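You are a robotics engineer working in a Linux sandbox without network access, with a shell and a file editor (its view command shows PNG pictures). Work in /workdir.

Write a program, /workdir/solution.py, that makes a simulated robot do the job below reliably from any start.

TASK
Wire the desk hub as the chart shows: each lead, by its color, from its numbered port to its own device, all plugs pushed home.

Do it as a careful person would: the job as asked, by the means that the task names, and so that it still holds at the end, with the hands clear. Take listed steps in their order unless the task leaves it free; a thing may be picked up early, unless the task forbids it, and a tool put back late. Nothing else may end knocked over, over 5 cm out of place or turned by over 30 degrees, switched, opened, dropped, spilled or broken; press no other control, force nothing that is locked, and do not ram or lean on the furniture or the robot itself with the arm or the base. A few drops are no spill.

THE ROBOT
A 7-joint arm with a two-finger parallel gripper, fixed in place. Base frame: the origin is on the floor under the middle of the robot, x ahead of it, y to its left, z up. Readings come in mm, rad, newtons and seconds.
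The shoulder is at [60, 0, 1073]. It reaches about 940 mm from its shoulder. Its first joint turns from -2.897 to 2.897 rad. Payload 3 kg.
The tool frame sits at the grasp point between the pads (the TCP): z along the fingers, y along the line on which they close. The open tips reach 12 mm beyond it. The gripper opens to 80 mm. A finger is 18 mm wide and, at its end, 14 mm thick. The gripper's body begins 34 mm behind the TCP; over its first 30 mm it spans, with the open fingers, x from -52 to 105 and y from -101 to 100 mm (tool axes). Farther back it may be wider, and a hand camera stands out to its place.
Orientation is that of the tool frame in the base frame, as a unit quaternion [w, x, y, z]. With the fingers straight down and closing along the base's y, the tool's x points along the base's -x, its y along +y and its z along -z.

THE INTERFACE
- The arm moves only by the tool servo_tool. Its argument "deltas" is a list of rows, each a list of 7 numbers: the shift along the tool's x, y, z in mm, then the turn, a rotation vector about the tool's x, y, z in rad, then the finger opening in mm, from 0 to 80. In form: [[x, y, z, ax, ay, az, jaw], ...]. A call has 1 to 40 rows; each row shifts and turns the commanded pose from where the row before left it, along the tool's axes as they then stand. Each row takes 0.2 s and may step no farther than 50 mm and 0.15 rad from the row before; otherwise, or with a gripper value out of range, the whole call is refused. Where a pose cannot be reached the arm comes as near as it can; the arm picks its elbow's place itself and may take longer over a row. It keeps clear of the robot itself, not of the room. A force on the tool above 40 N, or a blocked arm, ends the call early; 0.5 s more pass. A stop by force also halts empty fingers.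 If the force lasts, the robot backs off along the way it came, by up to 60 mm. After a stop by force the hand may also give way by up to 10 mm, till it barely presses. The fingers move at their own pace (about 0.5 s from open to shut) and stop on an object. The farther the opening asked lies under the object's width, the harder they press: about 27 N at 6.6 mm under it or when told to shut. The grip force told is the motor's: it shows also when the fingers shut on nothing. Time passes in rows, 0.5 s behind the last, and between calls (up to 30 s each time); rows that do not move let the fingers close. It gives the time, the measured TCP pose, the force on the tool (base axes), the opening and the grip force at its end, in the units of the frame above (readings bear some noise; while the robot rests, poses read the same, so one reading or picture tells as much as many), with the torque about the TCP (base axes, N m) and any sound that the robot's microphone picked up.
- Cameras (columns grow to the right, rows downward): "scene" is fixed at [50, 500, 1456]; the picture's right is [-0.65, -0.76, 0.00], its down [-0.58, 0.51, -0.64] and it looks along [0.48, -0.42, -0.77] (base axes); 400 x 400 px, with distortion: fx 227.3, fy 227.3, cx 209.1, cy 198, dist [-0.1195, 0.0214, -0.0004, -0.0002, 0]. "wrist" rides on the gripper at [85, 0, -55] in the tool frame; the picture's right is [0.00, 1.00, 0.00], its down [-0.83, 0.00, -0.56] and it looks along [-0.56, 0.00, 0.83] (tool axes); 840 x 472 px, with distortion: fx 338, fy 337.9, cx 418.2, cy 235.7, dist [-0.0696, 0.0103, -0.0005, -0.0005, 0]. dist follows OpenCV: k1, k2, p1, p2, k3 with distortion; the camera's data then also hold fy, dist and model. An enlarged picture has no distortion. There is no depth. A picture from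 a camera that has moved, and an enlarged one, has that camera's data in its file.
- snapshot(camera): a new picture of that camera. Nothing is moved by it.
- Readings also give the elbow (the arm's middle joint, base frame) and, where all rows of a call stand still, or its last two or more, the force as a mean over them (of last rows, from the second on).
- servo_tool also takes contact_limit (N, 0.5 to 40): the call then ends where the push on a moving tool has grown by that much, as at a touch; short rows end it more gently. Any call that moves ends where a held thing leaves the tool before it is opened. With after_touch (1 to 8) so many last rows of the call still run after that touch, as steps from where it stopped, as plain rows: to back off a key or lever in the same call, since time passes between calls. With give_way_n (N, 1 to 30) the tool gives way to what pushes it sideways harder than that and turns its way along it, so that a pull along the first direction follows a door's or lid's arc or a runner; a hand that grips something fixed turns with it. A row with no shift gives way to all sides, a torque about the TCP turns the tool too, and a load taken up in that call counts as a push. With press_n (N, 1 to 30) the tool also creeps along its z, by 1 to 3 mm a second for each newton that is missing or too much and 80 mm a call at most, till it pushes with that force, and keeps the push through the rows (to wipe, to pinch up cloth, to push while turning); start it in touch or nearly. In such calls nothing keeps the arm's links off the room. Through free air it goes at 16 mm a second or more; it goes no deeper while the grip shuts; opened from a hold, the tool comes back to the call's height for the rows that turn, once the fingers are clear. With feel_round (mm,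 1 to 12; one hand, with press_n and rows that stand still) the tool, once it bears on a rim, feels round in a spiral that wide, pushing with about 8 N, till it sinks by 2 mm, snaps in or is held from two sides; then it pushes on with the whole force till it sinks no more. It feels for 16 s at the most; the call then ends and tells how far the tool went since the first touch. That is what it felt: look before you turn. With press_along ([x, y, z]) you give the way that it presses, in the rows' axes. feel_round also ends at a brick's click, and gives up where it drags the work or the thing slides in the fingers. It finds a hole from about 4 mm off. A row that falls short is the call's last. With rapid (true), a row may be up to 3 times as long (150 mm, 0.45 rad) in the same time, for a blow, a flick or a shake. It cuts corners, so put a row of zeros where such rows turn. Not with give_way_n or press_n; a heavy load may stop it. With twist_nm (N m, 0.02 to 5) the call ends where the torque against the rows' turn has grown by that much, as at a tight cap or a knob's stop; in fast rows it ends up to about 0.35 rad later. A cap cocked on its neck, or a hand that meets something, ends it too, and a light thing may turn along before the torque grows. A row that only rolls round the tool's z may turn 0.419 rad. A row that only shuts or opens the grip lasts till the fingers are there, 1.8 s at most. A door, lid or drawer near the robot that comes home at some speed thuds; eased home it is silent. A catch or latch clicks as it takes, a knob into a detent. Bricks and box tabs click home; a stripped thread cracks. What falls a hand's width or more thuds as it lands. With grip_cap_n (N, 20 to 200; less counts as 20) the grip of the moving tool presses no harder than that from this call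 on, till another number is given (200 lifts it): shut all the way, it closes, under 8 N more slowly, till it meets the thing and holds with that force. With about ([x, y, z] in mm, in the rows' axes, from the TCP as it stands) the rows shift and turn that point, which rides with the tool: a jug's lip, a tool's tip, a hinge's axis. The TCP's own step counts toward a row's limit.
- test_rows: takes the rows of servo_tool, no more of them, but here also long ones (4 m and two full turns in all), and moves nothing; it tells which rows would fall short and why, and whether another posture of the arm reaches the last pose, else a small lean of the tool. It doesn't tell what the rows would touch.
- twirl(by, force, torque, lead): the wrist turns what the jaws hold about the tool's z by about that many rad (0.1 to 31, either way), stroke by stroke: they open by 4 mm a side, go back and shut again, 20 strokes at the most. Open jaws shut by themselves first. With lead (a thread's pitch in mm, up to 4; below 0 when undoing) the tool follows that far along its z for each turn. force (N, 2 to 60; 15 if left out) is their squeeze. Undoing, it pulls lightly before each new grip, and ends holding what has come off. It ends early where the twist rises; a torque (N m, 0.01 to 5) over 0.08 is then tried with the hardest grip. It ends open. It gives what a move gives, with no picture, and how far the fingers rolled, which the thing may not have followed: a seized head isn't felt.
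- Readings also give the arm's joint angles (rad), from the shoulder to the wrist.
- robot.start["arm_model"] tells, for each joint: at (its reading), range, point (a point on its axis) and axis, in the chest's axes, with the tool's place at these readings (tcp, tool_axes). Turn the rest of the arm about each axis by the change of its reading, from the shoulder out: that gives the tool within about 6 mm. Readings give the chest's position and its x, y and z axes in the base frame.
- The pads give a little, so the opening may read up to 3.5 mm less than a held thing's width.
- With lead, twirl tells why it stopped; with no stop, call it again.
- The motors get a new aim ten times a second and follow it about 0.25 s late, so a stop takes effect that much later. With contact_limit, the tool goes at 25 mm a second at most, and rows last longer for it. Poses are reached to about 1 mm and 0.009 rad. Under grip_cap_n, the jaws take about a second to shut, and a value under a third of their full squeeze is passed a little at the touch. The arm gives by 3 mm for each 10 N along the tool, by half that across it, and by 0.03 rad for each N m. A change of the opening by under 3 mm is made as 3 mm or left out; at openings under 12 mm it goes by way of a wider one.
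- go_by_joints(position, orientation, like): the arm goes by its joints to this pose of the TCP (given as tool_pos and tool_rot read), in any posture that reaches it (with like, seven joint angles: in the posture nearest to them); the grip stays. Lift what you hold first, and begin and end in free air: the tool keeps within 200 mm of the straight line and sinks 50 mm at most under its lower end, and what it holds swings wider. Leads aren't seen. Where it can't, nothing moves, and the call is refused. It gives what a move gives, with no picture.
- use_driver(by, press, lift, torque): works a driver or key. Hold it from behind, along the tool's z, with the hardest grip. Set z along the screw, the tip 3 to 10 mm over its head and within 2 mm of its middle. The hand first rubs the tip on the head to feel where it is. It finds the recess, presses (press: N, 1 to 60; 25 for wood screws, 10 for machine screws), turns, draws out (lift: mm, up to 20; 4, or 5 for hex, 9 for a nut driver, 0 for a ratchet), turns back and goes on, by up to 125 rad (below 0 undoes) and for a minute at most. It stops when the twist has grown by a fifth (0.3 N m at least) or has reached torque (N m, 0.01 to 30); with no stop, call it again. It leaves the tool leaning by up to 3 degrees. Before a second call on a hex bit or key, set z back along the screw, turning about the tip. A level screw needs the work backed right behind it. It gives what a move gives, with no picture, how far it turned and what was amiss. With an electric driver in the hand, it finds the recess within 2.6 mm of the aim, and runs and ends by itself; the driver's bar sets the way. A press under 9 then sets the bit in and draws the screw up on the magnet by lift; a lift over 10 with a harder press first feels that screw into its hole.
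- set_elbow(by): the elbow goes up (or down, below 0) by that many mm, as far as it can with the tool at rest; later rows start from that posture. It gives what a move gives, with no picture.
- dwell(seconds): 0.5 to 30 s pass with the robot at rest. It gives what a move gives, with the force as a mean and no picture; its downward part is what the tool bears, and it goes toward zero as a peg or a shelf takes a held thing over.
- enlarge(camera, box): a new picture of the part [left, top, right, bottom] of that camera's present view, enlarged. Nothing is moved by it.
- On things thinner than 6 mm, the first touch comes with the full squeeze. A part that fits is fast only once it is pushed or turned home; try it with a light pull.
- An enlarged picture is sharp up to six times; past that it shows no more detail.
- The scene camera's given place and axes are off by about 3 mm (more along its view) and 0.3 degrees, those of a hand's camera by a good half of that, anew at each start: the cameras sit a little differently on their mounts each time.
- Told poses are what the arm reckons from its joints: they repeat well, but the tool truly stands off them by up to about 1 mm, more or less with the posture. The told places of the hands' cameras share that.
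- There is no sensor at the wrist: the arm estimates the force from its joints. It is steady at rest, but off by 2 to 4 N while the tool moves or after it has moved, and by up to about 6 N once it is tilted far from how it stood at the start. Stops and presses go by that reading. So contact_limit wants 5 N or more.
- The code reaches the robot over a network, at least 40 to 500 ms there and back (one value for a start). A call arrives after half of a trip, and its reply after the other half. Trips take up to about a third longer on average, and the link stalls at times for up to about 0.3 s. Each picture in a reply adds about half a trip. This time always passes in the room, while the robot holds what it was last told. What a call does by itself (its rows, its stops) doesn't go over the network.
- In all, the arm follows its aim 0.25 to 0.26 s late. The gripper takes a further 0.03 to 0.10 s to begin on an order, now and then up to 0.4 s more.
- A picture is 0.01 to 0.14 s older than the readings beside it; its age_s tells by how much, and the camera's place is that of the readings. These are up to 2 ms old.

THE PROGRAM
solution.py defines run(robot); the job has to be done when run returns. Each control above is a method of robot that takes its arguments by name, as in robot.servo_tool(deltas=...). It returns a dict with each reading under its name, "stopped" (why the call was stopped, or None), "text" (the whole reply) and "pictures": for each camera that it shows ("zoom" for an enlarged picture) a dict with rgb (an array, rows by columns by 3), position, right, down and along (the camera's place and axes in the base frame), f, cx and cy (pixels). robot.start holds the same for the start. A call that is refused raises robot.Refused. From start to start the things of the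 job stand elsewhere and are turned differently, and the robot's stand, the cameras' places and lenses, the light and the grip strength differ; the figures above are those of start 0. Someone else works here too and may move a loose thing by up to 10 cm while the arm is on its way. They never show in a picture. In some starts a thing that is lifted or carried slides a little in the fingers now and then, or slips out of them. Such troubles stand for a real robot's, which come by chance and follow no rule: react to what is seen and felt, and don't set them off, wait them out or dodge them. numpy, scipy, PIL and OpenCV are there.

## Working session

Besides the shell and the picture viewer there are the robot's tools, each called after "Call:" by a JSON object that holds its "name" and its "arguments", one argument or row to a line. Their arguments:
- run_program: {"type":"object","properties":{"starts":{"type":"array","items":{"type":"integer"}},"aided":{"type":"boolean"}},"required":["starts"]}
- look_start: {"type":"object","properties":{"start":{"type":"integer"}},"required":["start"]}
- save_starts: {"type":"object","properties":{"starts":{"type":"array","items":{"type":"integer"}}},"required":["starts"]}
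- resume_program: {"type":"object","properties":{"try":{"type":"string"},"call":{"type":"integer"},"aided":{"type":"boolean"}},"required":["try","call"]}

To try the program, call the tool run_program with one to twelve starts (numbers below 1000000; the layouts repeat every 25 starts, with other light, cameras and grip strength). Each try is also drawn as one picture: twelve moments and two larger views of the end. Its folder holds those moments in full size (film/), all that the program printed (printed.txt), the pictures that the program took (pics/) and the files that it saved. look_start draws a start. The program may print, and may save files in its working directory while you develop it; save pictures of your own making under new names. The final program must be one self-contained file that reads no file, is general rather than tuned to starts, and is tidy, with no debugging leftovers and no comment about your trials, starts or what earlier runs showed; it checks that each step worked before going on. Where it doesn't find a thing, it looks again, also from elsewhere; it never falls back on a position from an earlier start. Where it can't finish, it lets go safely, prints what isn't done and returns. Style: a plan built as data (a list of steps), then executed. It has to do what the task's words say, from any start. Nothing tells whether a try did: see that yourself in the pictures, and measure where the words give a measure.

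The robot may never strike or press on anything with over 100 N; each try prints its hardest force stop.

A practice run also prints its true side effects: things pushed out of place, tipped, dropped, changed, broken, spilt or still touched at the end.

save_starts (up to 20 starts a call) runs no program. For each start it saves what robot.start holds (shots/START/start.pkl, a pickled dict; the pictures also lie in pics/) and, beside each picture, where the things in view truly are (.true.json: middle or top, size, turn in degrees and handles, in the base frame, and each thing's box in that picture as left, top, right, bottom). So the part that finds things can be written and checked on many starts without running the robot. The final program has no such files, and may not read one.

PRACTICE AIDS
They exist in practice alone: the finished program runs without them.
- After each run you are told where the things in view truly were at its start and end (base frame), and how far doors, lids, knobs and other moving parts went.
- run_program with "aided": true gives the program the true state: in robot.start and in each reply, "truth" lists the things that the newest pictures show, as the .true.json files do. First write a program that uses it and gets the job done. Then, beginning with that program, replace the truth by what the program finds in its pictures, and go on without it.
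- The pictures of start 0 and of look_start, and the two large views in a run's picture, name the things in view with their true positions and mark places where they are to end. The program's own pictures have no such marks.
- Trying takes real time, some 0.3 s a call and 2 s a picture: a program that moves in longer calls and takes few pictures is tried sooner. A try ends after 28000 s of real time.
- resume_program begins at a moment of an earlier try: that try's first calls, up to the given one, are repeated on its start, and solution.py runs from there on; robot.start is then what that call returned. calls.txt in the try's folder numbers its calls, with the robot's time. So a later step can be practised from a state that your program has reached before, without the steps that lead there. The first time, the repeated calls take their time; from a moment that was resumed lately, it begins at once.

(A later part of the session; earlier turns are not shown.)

Call:
{"name": "run_program", "arguments": {
  "starts": [200,202,204,206,208,210,213,215,217,219,221,223],
  "aided": false
}}

```text
start 200: the program ran to its end; ended at 1353 s after 676 calls; force stops 0; side effects: none; picture: runs/042_start200/film.png
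truly, at the start (base frame, mm): red lead middle [448.0, 278.0, 743.0]; red wide plug middle [567.0, 308.0, 745.0], turned -63.0 degrees; red small plug middle [538.0, 361.0, 745.0], turned -63.0 degrees; yellow lead middle [272.0, 464.0, 742.0]; yellow wide plug middle [396.0, 464.0, 745.0], turned -76.0 degrees; yellow small plug middle [380.0, 522.0, 745.0], turned -76.0 degrees; white lead middle [370.0, 258.0, 743.0]; white wide plug middle [459.0, 344.0, 746.0], turned -32.0 degrees; white small plug middle [408.0, 376.0, 745.0], turned -32.0 degrees; green lead middle [700.0, 22.0, 742.0]; green wide plug middle [800.0, 102.0, 745.0], turned -81.0 degrees; green small plug middle [808.0, 42.0, 745.0], turned -81.0 degrees; orange lead middle [615.0, 176.0, 742.0]; orange wide plug middle [647.0, 295.0, 745.0], turned -29.0 degrees; orange small plug middle [699.0, 265.0, 745.0], turned -29.0 degrees; blue lead middle [616.0, 36.0, 742.0]
truly, at the end (base frame, mm): red lead middle [435.0, 412.0, 756.0]; red wide plug middle [577.0, 400.0, 776.0], turned -45.0 degrees; red small plug middle [395.0, 580.0, 776.0], turned -44.0 degrees; yellow lead middle [463.0, 379.0, 756.0]; yellow wide plug middle [625.0, 352.0, 776.0], turned -45.0 degrees; yellow small plug middle [457.0, 518.0, 776.0], turned -45.0 degrees; white lead middle [477.0, 343.0, 758.0]; white wide plug middle [601.0, 376.0, 776.0], turned -46.0 degrees; white small plug middle [520.0, 457.0, 776.0], turned -45.0 degrees; green lead middle [636.0, 183.0, 758.0]; green wide plug middle [649.0, 327.0, 776.0], turned -45.0 degrees; green small plug middle [753.0, 222.0, 776.0], turned -45.0 degrees; orange lead middle [678.0, 143.0, 753.0]; orange wide plug middle [697.0, 280.0, 776.0], turned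 -45.0 degrees; orange small plug middle [814.0, 160.0, 776.0], turned -46.0 degrees; blue lead middle [713.0, 136.0, 757.0]
All six leads are plugged in.

start 202: the program ran to its end; ended at 992 s after 621 calls; force stops 0; side effects: none; picture: runs/042_start202/film.png
truly, at the start (base frame, mm): red lead middle [506.0, 181.0, 742.0]; red wide plug middle [606.0, 253.0, 745.0], turned -40.0 degrees; red small plug middle [559.0, 291.0, 745.0], turned -40.0 degrees; yellow lead middle [334.0, 457.0, 742.0]; yellow wide plug middle [443.0, 515.0, 745.0], turned -48.0 degrees; yellow small plug middle [402.0, 559.0, 745.0], turned -48.0 degrees; white lead middle [406.0, 345.0, 742.0]; white wide plug middle [526.0, 376.0, 745.0], turned -61.0 degrees; white small plug middle [498.0, 429.0, 745.0], turned -61.0 degrees; green lead middle [700.0, -129.0, 743.0]; green wide plug middle [723.0, -8.0, 745.0], turned -24.0 degrees; green small plug middle [777.0, -35.0, 746.0], turned -26.0 degrees; orange lead middle [632.0, 158.0, 742.0]; orange wide plug middle [696.0, 263.0, 745.0], turned -45.0 degrees; orange small plug middle [738.0, 220.0, 745.0], turned -45.0 degrees; blue lead middle [764.0, -20.0, 742.0]
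truly, at the end (base frame, mm): red lead middle [464.0, 378.0, 757.0]; red wide plug middle [612.0, 364.0, 776.0], turned -45.0 degrees; red small plug middle [430.0, 544.0, 776.0], turned -45.0 degrees; yellow lead middle [500.0, 340.0, 758.0]; yellow wide plug middle [660.0, 316.0, 776.0], turned -46.0 degrees; yellow small plug middle [492.0, 483.0, 776.0], turned -45.0 degrees; white lead middle [505.0, 316.0, 756.0]; white wide plug middle [636.0, 340.0, 776.0], turned -44.0 degrees; white small plug middle [556.0, 421.0, 776.0], turned -45.0 degrees; green lead middle [665.0, 152.0, 756.0]; green wide plug middle [684.0, 292.0, 776.0], turned -44.0 degrees; green small plug middle [788.0, 187.0, 776.0], turned -45.0 degrees; orange lead middle [697.0, 131.0, 757.0]; orange wide plug middle [732.0, 244.0, 776.0], turned -44.0 degrees; orange small plug middle [850.0, 125.0, 776.0], turned -46.0 degrees; blue lead middle [746.0, 102.0, 761.0]
All six leads are plugged in.

start 204: the program ran to its end; ended at 1152 s after 628 calls; force stops 0; side effects: none; picture: runs/042_start204/film.png
truly, at the start (base frame, mm): red lead middle [464.0, 192.0, 742.0]; red wide plug middle [540.0, 289.0, 745.0], turned -24.0 degrees; red small plug middle [485.0, 313.0, 745.0], turned -24.0 degrees; yellow lead middle [235.0, 506.0, 742.0]; yellow wide plug middle [357.0, 490.0, 745.0], turned -83.0 degrees; yellow small plug middle [349.0, 550.0, 745.0], turned -83.0 degrees; white lead middle [309.0, 342.0, 742.0]; white wide plug middle [418.0, 400.0, 745.0], turned -48.0 degrees; white small plug middle [379.0, 445.0, 745.0], turned -48.0 degrees; green lead middle [673.0, -34.0, 742.0]; green wide plug middle [764.0, 48.0, 745.0], turned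 -62.0 degrees; green small plug middle [791.0, -6.0, 745.0], turned -62.0 degrees; orange lead middle [539.0, 99.0, 742.0]; orange wide plug middle [572.0, 218.0, 745.0], turned -29.0 degrees; blue lead middle [571.0, 21.0, 742.0]; blue wide plug middle [625.0, 132.0, 745.0], turned -40.0 degrees
truly, at the end (base frame, mm): red lead middle [393.0, 377.0, 758.0]; red wide plug middle [541.0, 364.0, 776.0], turned -45.0 degrees; red small plug middle [359.0, 545.0, 776.0], turned -45.0 degrees; yellow lead middle [429.0, 340.0, 759.0]; yellow wide plug middle [589.0, 316.0, 776.0], turned -46.0 degrees; yellow small plug middle [422.0, 482.0, 776.0], turned -45.0 degrees; white lead middle [433.0, 316.0, 757.0]; white wide plug middle [566.0, 340.0, 776.0], turned -44.0 degrees; white small plug middle [485.0, 421.0, 776.0], turned -45.0 degrees; green lead middle [584.0, 160.0, 758.0]; green wide plug middle [614.0, 292.0, 776.0], turned -45.0 degrees; green small plug middle [717.0, 187.0, 776.0], turned -45.0 degrees; orange lead middle [642.0, 104.0, 756.0]; orange wide plug middle [662.0, 244.0, 776.0], turned -45.0 degrees; orange small plug middle [780.0, 124.0, 776.0], turned -45.0 degrees; blue lead middle [677.0, 101.0, 757.0]
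All six leads are plugged in.

start 206: the program ran to its end; ended at 894 s after 535 calls; force stops 0; side effects: none; picture: runs/042_start206/film.png
truly, at the start (base frame, mm): red lead middle [325.0, 460.0, 742.0]; red wide plug middle [359.0, 579.0, 745.0], turned -2.0 degrees; red small plug middle [299.0, 580.0, 745.0], turned -2.0 degrees; yellow lead middle [77.0, 313.0, 742.0]; white lead middle [234.0, 338.0, 742.0]; white wide plug middle [221.0, 461.0, 745.0], turned 20.0 degrees; white small plug middle [164.0, 441.0, 745.0], turned 20.0 degrees; green lead middle [580.0, 309.0, 743.0]; green wide plug middle [613.0, 423.0, 746.0], turned -33.0 degrees; green small plug middle [667.0, 400.0, 745.0], turned -31.0 degrees; orange lead middle [422.0, 349.0, 742.0]; orange wide plug middle [374.0, 463.0, 745.0], turned 9.0 degrees; orange small plug middle [434.0, 471.0, 745.0], turned 9.0 degrees; blue lead middle [532.0, 401.0, 743.0]; blue wide plug middle [481.0, 515.0, 745.0], turned 10.0 degrees; blue small plug middle [541.0, 523.0, 745.0], turned 10.0 degrees
truly, at the end (base frame, mm): red lead middle [160.0, 495.0, 757.0]; red wide plug middle [275.0, 590.0, 776.0], turned 0.0 degrees; red small plug middle [19.0, 589.0, 776.0], turned 1.0 degrees; yellow lead middle [213.0, 495.0, 757.0]; yellow wide plug middle [343.0, 590.0, 776.0], turned 0.0 degrees; yellow small plug middle [107.0, 589.0, 776.0], turned 0.0 degrees; white lead middle [235.0, 481.0, 755.0]; white wide plug middle [310.0, 590.0, 776.0], turned 1.0 degrees; white small plug middle [195.0, 591.0, 776.0], turned 0.0 degrees; green lead middle [487.0, 495.0, 769.0]; green wide plug middle [377.0, 590.0, 776.0], turned 0.0 degrees; green small plug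 middle [525.0, 589.0, 776.0], turned 0.0 degrees; orange lead middle [489.0, 499.0, 756.0]; orange wide plug middle [445.0, 590.0, 776.0], turned 0.0 degrees; orange small plug middle [613.0, 589.0, 776.0], turned -1.0 degrees; blue lead middle [551.0, 500.0, 756.0]
All six leads are plugged in.

start 208: the program ran to its end; ended at 1232 s after 705 calls; force stops 0; side effects: none; picture: runs/042_start208/film.png
truly, at the start (base frame, mm): red lead middle [205.0, -377.0, 744.0]; red wide plug middle [250.0, -484.0, 745.0], turned -149.0 degrees; red small plug middle [301.0, -452.0, 745.0], turned -149.0 degrees; yellow lead middle [417.0, -214.0, 742.0]; yellow wide plug middle [455.0, -332.0, 745.0], turned -148.0 degrees; yellow small plug middle [505.0, -299.0, 745.0], turned -148.0 degrees; white lead middle [110.0, -354.0, 742.0]; white wide plug middle [212.0, -424.0, 745.0], turned -111.0 degrees; white small plug middle [233.0, -368.0, 745.0], turned -111.0 degrees; green lead middle [3.0, -642.0, 742.0]; green wide plug middle [67.0, -747.0, 745.0], turned -162.0 degrees; green small plug middle [10.0, -764.0, 745.0], turned -162.0 degrees; orange lead middle [161.0, -473.0, 742.0]; orange wide plug middle [252.0, -562.0, 745.0], turned -158.0 degrees; orange small plug middle [196.0, -583.0, 745.0], turned -158.0 degrees; blue lead middle [56.0, -591.0, 744.0]
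truly, at the end (base frame, mm): red lead middle [348.0, -364.0, 753.0]; red wide plug middle [329.0, -506.0, 776.0], turned -136.0 degrees; red small plug middle [509.0, -324.0, 776.0], turned -133.0 degrees; yellow lead middle [298.0, -393.0, 757.0]; yellow wide plug middle [281.0, -554.0, 776.0], turned -136.0 degrees; yellow small plug middle [447.0, -386.0, 776.0], turned -135.0 degrees; white lead middle [262.0, -408.0, 755.0]; white wide plug middle [305.0, -530.0, 776.0], turned -135.0 degrees; white small plug middle [386.0, -450.0, 776.0], turned -135.0 degrees; green lead middle [125.0, -548.0, 758.0]; green wide plug middle [257.0, -578.0, 776.0], turned -135.0 degrees; green small plug middle [151.0, -682.0, 776.0], turned -135.0 degrees; orange lead middle [64.0, -613.0, 756.0]; orange wide plug middle [209.0, -626.0, 776.0], turned -135.0 degrees; orange small plug middle [89.0, -744.0, 776.0], turned -135.0 degrees; blue lead middle [65.0, -642.0, 757.0]
All six leads are plugged in.

start 210: the program ran to its end; ended at 1139 s after 642 calls; force stops 0; side effects: none; picture: runs/042_start210/film.png
truly, at the start (base frame, mm): red lead middle [189.0, 395.0, 742.0]; red wide plug middle [244.0, 506.0, 745.0], turned -12.0 degrees; red small plug middle [185.0, 518.0, 745.0], turned -12.0 degrees; yellow lead middle [-18.0, 469.0, 742.0]; yellow wide plug middle [9.0, 590.0, 745.0], turned 1.0 degrees; yellow small plug middle [-50.0, 587.0, 745.0], turned 1.0 degrees; white lead middle [67.0, 494.0, 742.0]; white wide plug middle [123.0, 604.0, 745.0], turned -13.0 degrees; white small plug middle [65.0, 618.0, 745.0], turned -13.0 degrees; green lead middle [544.0, 438.0, 742.0]; green wide plug middle [519.0, 559.0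, 745.0], turned -2.0 degrees; green small plug middle [579.0, 555.0, 745.0], turned -2.0 degrees; orange lead middle [267.0, 496.0, 742.0]; orange wide plug middle [250.0, 622.0, 745.0], turned -34.0 degrees; orange small plug middle [299.0, 588.0, 745.0], turned -34.0 degrees; blue lead middle [483.0, 502.0, 742.0]
truly, at the end (base frame, mm): red lead middle [47.0, 541.0, 758.0]; red wide plug middle [175.0, 640.0, 776.0], turned 0.0 degrees; red small plug middle [-80.0, 639.0, 776.0], turned 1.0 degrees; yellow lead middle [126.0, 537.0, 758.0]; yellow wide plug middle [243.0, 640.0, 776.0], turned -1.0 degrees; yellow small plug middle [7.0, 639.0, 776.0], turned 0.0 degrees; white lead middle [152.0, 524.0, 755.0]; white wide plug middle [209.0, 640.0, 776.0], turned 0.0 degrees; white small plug middle [95.0, 641.0, 776.0], turned 0.0 degrees; green lead middle [349.0, 526.0, 757.0]; green wide plug middle [277.0, 640.0, 776.0], turned 0.0 degrees; green small plug middle [425.0, 639.0, 776.0], turned 0.0 degrees; orange lead middle [446.0, 538.0, 754.0]; orange wide plug middle [345.0, 640.0, 776.0], turned 0.0 degrees; orange small plug middle [513.0, 639.0, 776.0], turned 0.0 degrees; blue lead middle [454.0, 551.0, 757.0]
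All six leads are plugged in.

start 213: the program ran to its end; ended at 975 s after 579 calls; force stops 0; side effects: none; picture: runs/042_start213/film.png
truly, at the start (base frame, mm): red lead middle [293.0, -356.0, 745.0]; red wide plug middle [308.0, -476.0, 745.0], turned -160.0 degrees; red small plug middle [364.0, -454.0, 745.0], turned -160.0 degrees; yellow lead middle [449.0, -167.0, 742.0]; yellow wide plug middle [501.0, -279.0, 745.0], turned -141.0 degrees; yellow small plug middle [547.0, -241.0, 745.0], turned -141.0 degrees; white lead middle [251.0, -281.0, 742.0]; white wide plug middle [344.0, -363.0, 745.0], turned -117.0 degrees; white small plug middle [372.0, -310.0, 745.0], turned -117.0 degrees; green lead middle [-87.0, -558.0, 742.0]; green wide plug middle [10.0, -634.0, 745.0], turned -142.0 degrees; green small plug middle [-38.0, -670.0, 745.0], turned -142.0 degrees; orange lead middle [153.0, -371.0, 742.0]; orange wide plug middle [229.0, -468.0, 745.0], turned -156.0 degrees; orange small plug middle [174.0, -491.0, 745.0], turned -156.0 degrees; blue lead middle [52.0, -489.0, 742.0]
truly, at the end (base frame, mm): red lead middle [383.0, -312.0, 754.0]; red wide plug middle [364.0, -471.0, 776.0], turned -136.0 degrees; red small plug middle [544.0, -289.0, 776.0], turned -134.0 degrees; yellow lead middle [327.0, -362.0, 757.0]; yellow wide plug middle [316.0, -519.0, 776.0], turned -134.0 degrees; yellow small plug middle [482.0, -351.0, 776.0], turned -135.0 degrees; white lead middle [296.0, -373.0, 758.0]; white wide plug middle [340.0, -495.0, 776.0], turned -135.0 degrees; white small plug middle [421.0, -414.0, 776.0], turned -135.0 degrees; green lead middle [160.0, -513.0, 758.0]; green wide plug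 middle [292.0, -543.0, 776.0], turned -135.0 degrees; green small plug middle [186.0, -647.0, 776.0], turned -135.0 degrees; orange lead middle [105.0, -570.0, 756.0]; orange wide plug middle [244.0, -591.0, 776.0], turned -135.0 degrees; orange small plug middle [124.0, -709.0, 775.0], turned -136.0 degrees; blue lead middle [101.0, -606.0, 757.0]
All six leads are plugged in.

start 215: the program ran to its end; ended at 1164 s after 600 calls; force stops 0; side effects: none; picture: runs/042_start215/film.png
truly, at the start (base frame, mm): red lead middle [457.0, 340.0, 747.0]; red wide plug middle [578.0, 333.0, 745.0], turned -79.0 degrees; red small plug middle [564.0, 392.0, 745.0], turned -79.0 degrees; yellow lead middle [295.0, 432.0, 742.0]; yellow wide plug middle [395.0, 504.0, 745.0], turned -41.0 degrees; yellow small plug middle [349.0, 542.0, 745.0], turned -41.0 degrees; white lead middle [423.0, 275.0, 742.0]; white wide plug middle [473.0, 389.0, 745.0], turned -10.0 degrees; white small plug middle [414.0, 399.0, 745.0], turned -10.0 degrees; green lead middle [754.0, -18.0, 742.0]; green wide plug middle [757.0, 105.0, 745.0], turned -15.0 degrees; green small plug middle [814.0, 88.0, 745.0], turned -15.0 degrees; orange lead middle [595.0, 244.0, 742.0]; orange wide plug middle [681.0, 333.0, 745.0], turned -58.0 degrees; orange small plug middle [712.0, 281.0, 745.0], turned -58.0 degrees; blue lead middle [664.0, 159.0, 742.0]
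truly, at the end (base frame, mm): red lead middle [456.0, 452.0, 757.0]; red wide plug middle [612.0, 435.0, 776.0], turned -45.0 degrees; red small plug middle [430.0, 615.0, 776.0], turned -45.0 degrees; yellow lead middle [503.0, 399.0, 757.0]; yellow wide plug middle [660.0, 387.0, 776.0], turned -45.0 degrees; yellow small plug middle [492.0, 553.0, 776.0], turned -45.0 degrees; white lead middle [507.0, 376.0, 758.0]; white wide plug middle [636.0, 411.0, 776.0], turned -45.0 degrees; white small plug middle [556.0, 492.0, 776.0], turned -45.0 degrees; green lead middle [654.0, 231.0, 758.0]; green wide plug middle [684.0, 363.0, 776.0], turned -45.0 degrees; green small plug middle [788.0, 257.0, 776.0], turned -45.0 degrees; orange lead middle [715.0, 174.0, 755.0]; orange wide plug middle [732.0, 315.0, 776.0], turned -45.0 degrees; orange small plug middle [850.0, 195.0, 775.0], turned -45.0 degrees; blue lead middle [747.0, 171.0, 758.0]
All six leads are plugged in.

start 217: the program ran to its end; ended at 974 s after 597 calls; force stops 0; side effects: none; picture: runs/042_start217/film.png
truly, at the start (base frame, mm): red lead middle [308.0, 414.0, 744.0]; red wide plug middle [297.0, 539.0, 745.0], turned 15.0 degrees; red small plug middle [242.0, 513.0, 745.0], turned 18.0 degrees; yellow lead middle [-6.0, 488.0, 742.0]; white lead middle [50.0, 494.0, 744.0]; green lead middle [554.0, 390.0, 742.0]; green wide plug middle [579.0, 511.0, 745.0], turned -26.0 degrees; green small plug middle [632.0, 483.0, 745.0], turned -26.0 degrees; orange lead middle [389.0, 504.0, 746.0]; orange wide plug middle [338.0, 613.0, 745.0], turned 12.0 degrees; orange small plug middle [397.0, 625.0, 745.0], turned 12.0 degrees; blue lead middle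 [386.0, 398.0, 742.0]; blue wide plug middle [435.0, 511.0, 745.0], turned -37.0 degrees; blue small plug middle [483.0, 475.0, 745.0], turned -37.0 degrees
truly, at the end (base frame, mm): red lead middle [102.0, 541.0, 757.0]; red wide plug middle [225.0, 640.0, 776.0], turned 0.0 degrees; red small plug middle [-31.0, 639.0, 776.0], turned 0.0 degrees; yellow lead middle [155.0, 557.0, 755.0]; yellow wide plug middle [293.0, 640.0, 776.0], turned -1.0 degrees; yellow small plug middle [57.0, 639.0, 776.0], turned -1.0 degrees; white lead middle [187.0, 546.0, 760.0]; white wide plug middle [260.0, 640.0, 776.0], turned -179.0 degrees; white small plug middle [145.0, 641.0, 776.0], turned -180.0 degrees; green lead middle [400.0, 526.0, 757.0]; green wide plug middle [327.0, 640.0, 776.0], turned 0.0 degrees; green small plug middle [475.0, 639.0, 776.0], turned 0.0 degrees; orange lead middle [480.0, 527.0, 758.0]; orange wide plug middle [395.0, 640.0, 776.0], turned 0.0 degrees; orange small plug middle [563.0, 639.0, 776.0], turned 0.0 degrees; blue lead middle [508.0, 550.0, 756.0]
All six leads are plugged in.

start 219: the program ran to its end; ended at 903 s after 578 calls; force stops 1, the hardest at 40 N; side effects: none; picture: runs/042_start219/film.png
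truly, at the start (base frame, mm): red lead middle [474.0, 314.0, 742.0]; red wide plug middle [593.0, 346.0, 745.0], turned -60.0 degrees; red small plug middle [563.0, 397.0, 745.0], turned -60.0 degrees; yellow lead middle [264.0, 467.0, 742.0]; yellow wide plug middle [386.0, 488.0, 745.0], turned -66.0 degrees; yellow small plug middle [361.0, 542.0, 745.0], turned -66.0 degrees; white lead middle [410.0, 285.0, 743.0]; white wide plug middle [524.0, 322.0, 746.0], turned -46.0 degrees; white small plug middle [492.0, 386.0, 745.0], turned -54.0 degrees; green lead middle [612.0, -16.0, 743.0]; green wide plug middle [658.0, 98.0, 746.0], turned -34.0 degrees; green small plug middle [705.0, 64.0, 745.0], turned -36.0 degrees; orange lead middle [615.0, 163.0, 742.0]; orange wide plug middle [641.0, 284.0, 745.0], turned -25.0 degrees; orange small plug middle [694.0, 257.0, 745.0], turned -26.0 degrees; blue lead middle [682.0, 108.0, 742.0]
truly, at the end (base frame, mm): red lead middle [432.0, 419.0, 758.0]; red wide plug middle [577.0, 400.0, 776.0], turned -45.0 degrees; red small plug middle [395.0, 580.0, 776.0], turned -44.0 degrees; yellow lead middle [464.0, 369.0, 757.0]; yellow wide plug middle [625.0, 352.0, 776.0], turned -45.0 degrees; yellow small plug middle [457.0, 518.0, 776.0], turned -45.0 degrees; white lead middle [477.0, 335.0, 754.0]; white wide plug middle [601.0, 376.0, 776.0], turned -45.0 degrees; white small plug middle [520.0, 457.0, 776.0], turned -45.0 degrees; green lead middle [619.0, 195.0, 758.0]; green wide plug middle [649.0, 327.0, 776.0], turned -44.0 degrees; green small plug middle [753.0, 222.0, 776.0], turned -45.0 degrees; orange lead middle [681.0, 138.0, 754.0]; orange wide plug middle [697.0, 279.0, 776.0], turned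 -45.0 degrees; orange small plug middle [815.0, 160.0, 776.0], turned -45.0 degrees; blue lead middle [712.0, 136.0, 757.0]
All six leads are plugged in.

start 221: the program ran to its end; ended at 1105 s after 702 calls; force stops 0; side effects: none; picture: runs/042_start221/film.png
truly, at the start (base frame, mm): red lead middle [509.0, 171.0, 742.0]; red wide plug middle [598.0, 256.0, 745.0], turned -32.0 degrees; red small plug middle [547.0, 287.0, 745.0], turned -32.0 degrees; yellow lead middle [267.0, 238.0, 742.0]; yellow wide plug middle [388.0, 260.0, 745.0], turned -65.0 degrees; yellow small plug middle [362.0, 314.0, 745.0], turned -65.0 degrees; white lead middle [392.0, 334.0, 743.0]; white wide plug middle [489.0, 412.0, 745.0], turned -31.0 degrees; white small plug middle [438.0, 443.0, 745.0], turned -31.0 degrees; green lead middle [744.0, -79.0, 742.0]; green wide plug middle [769.0, 42.0, 745.0], turned -26.0 degrees; green small plug middle [822.0, 14.0, 745.0], turned -26.0 degrees; orange lead middle [598.0, 60.0, 743.0]; orange wide plug middle [597.0, 183.0, 745.0], turned -14.0 degrees; orange small plug middle [656.0, 169.0, 745.0], turned -14.0 degrees; blue lead middle [582.0, 45.0, 744.0]
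truly, at the end (base frame, mm): red lead middle [427.0, 343.0, 757.0]; red wide plug middle [577.0, 329.0, 776.0], turned -45.0 degrees; red small plug middle [395.0, 509.0, 776.0], turned -45.0 degrees; yellow lead middle [464.0, 306.0, 757.0]; yellow wide plug middle [624.0, 281.0, 776.0], turned -46.0 degrees; yellow small plug middle [457.0, 447.0, 776.0], turned -45.0 degrees; white lead middle [463.0, 293.0, 755.0]; white wide plug middle [601.0, 305.0, 776.0], turned -45.0 degrees; white small plug middle [520.0, 386.0, 776.0], turned -45.0 degrees; green lead middle [619.0, 125.0, 758.0]; green wide plug middle [649.0, 257.0, 776.0], turned -45.0 degrees; green small plug middle [753.0, 151.0, 776.0], turned -45.0 degrees; orange lead middle [677.0, 70.0, 754.0]; orange wide plug middle [697.0, 208.0, 776.0], turned -44.0 degrees; orange small plug middle [815.0, 89.0, 776.0], turned -45.0 degrees; blue lead middle [711.0, 65.0, 760.0]
All six leads are plugged in.

start 223: the program ran to its end; ended at 1040 s after 613 calls; force stops 0; side effects: none; picture: runs/042_start223/film.png
truly, at the start (base frame, mm): red lead middle [367.0, 328.0, 742.0]; red wide plug middle [475.0, 268.0, 745.0], turned -105.0 degrees; red small plug middle [489.0, 326.0, 745.0], turned -105.0 degrees; yellow lead middle [329.0, 566.0, 742.0]; yellow wide plug middle [432.0, 497.0, 745.0], turned -110.0 degrees; yellow small plug middle [451.0, 554.0, 745.0], turned -110.0 degrees; white lead middle [464.0, 428.0, 742.0]; white wide plug middle [581.0, 386.0, 745.0], turned -96.0 degrees; white small plug middle [587.0, 446.0, 745.0], turned -96.0 degrees; green lead middle [371.0, 1.0, 742.0]; green wide plug middle [492.0, -22.0, 745.0], turned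 -115.0 degrees; green small plug middle [466.0, -76.0, 745.0], turned -115.0 degrees; orange lead middle [424.0, 207.0, 742.0]; orange wide plug middle [548.0, 205.0, 745.0], turned -105.0 degrees; orange small plug middle [531.0, 147.0, 745.0], turned -105.0 degrees; blue lead middle [451.0, 67.0, 742.0]
truly, at the end (base frame, mm): red lead middle [495.0, 440.0, 757.0]; red wide plug middle [590.0, 325.0, 776.0], turned -90.0 degrees; red small plug middle [589.0, 581.0, 776.0], turned -90.0 degrees; yellow lead middle [494.0, 388.0, 758.0]; yellow wide plug middle [590.0, 258.0, 776.0], turned -91.0 degrees; yellow small plug middle [589.0, 493.0, 776.0], turned -90.0 degrees; white lead middle [480.0, 367.0, 756.0]; white wide plug middle [590.0, 291.0, 776.0], turned -89.0 degrees; white small plug middle [591.0, 405.0, 776.0], turned -90.0 degrees; green lead middle [476.0, 151.0, 758.0]; green wide plug middle [590.0, 223.0, 776.0], turned -90.0 degrees; green small plug middle [589.0, 75.0, 776.0], turned -90.0 degrees; orange lead middle [478.0, 67.0, 755.0]; orange wide plug middle [590.0, 155.0, 776.0], turned -90.0 degrees; orange small plug middle [589.0, -13.0, 776.0], turned -90.0 degrees; blue lead middle [499.0, 43.0, 758.0]
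All six leads are plugged in.
```

```bash
cd /workdir && ls runs/042_start219 runs/042_start219/film | head -50; ls runs/042_start219/pics | tail -20; grep -n -i "force\|stop" runs/042_start219/calls.txt | head -20; head -5 runs/042_start219/calls.txt | cut -c1-300
```

```text
runs/042_start219:
calls.txt
film
film.png
pics
printed.txt
solution.py

runs/042_start219/film:
00_0s.png
01_25s.png
02_86s.png
03_111s.png
04_155s.png
05_192s.png
06_268s.png
07_364s.png
08_507s.png
09_632s.png
10_836s.png
11_903s.png
592_wrist.json
592_wrist.png
594_wrist.json
594_wrist.png
596_wrist.json
596_wrist.png
600_wrist.json
600_wrist.png
610_zoom.json
610_zoom.png
619_wrist.json
619_wrist.png
621_wrist.json
621_wrist.png
623_wrist.json
623_wrist.png
625_wrist.json
625_wrist.png
628_wrist.json
628_wrist.png
1 2.3 s go_by_joints
2 2.4 s snapshot
3 4.1 s go_by_joints
4 4.2 s snapshot
5 6.0 s go_by_joints
```

View /workdir/runs/042_start217/film.png

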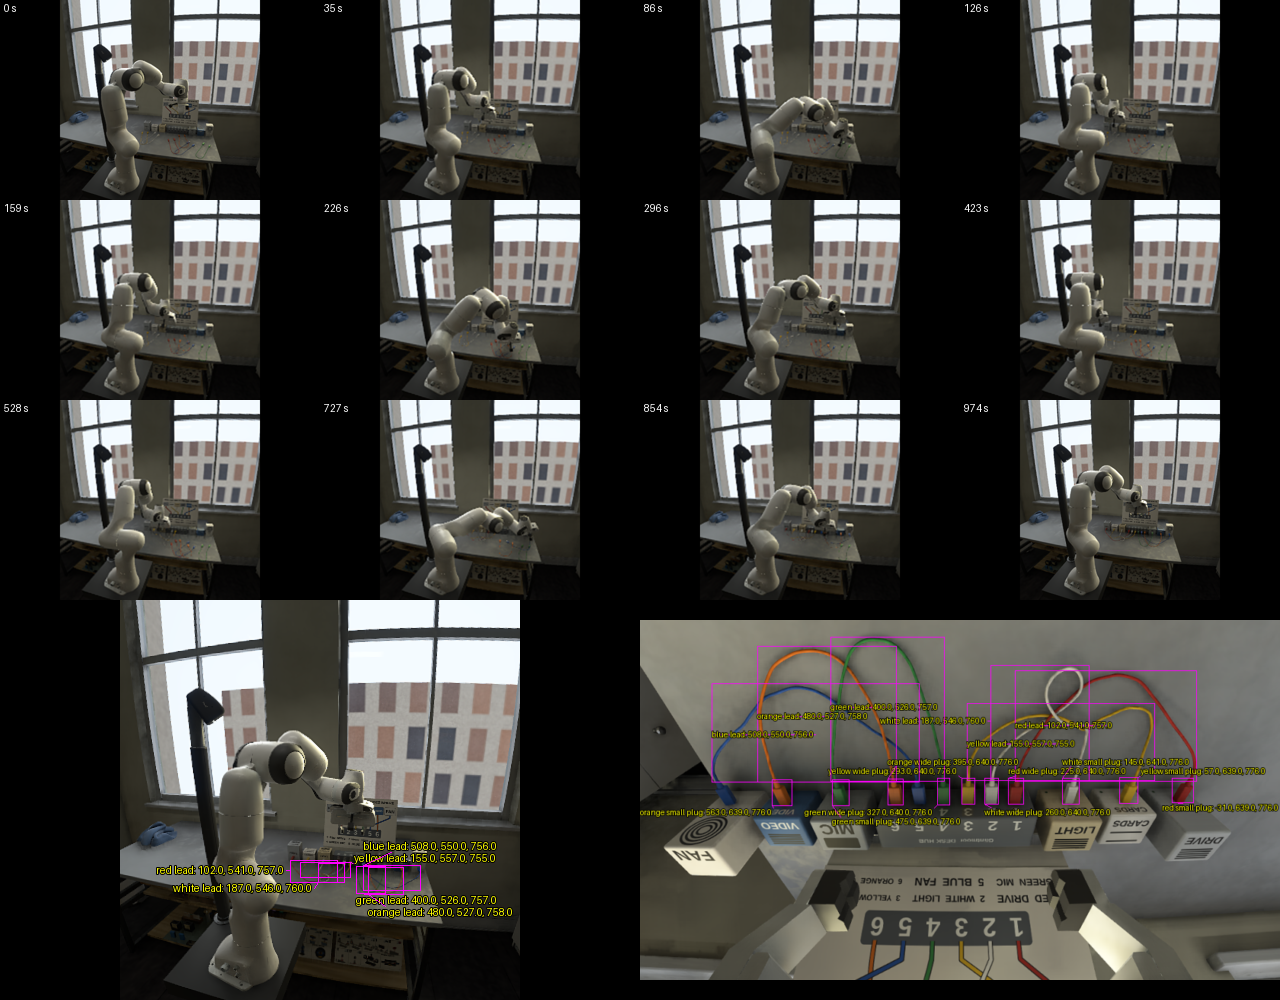

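```bash
cd /workdir && cat > /tmp/m.py <<'E'
import glob,sys,cv2,numpy as np
run=sys.argv[1]
dirs=sorted(glob.glob(f'/workdir/runs/{run}_start*'))
tiles=[]
for d in dirs:
    f=sorted(glob.glob(d+'/pics/*_wrist.png'),key=lambda s:int(s.split('/')[-1].split('_')[0]))
    im=cv2.imread(f[-1])[::-1,::-1][120:472,40:800].copy()
    cv2.putText(im,d.split('start')[-1],(5,340),0,0.9,(0,255,255),2)
    tiles.append(im)
for k in range(0,len(tiles),6):
    t=tiles[k:k+6]
    while len(t)%2: t.append(np.zeros_like(t[0]))
    cv2.imwrite(f'/workdir/view/end_{run}_{k//6}.png',np.vstack([np.hstack(t[i:i+2]) for i in range(0,len(t),2)]))
E
python3 /tmp/m.py 042; cut -d' ' -f4- runs/042_start219/calls.txt | sort | uniq -c | sort -rn | head; cat runs/042_start219/printed.txt | head
```

```text
    320 servo_tool
    131 go_by_joints
    115 snapshot
     12 enlarge
All six leads are plugged in.
```

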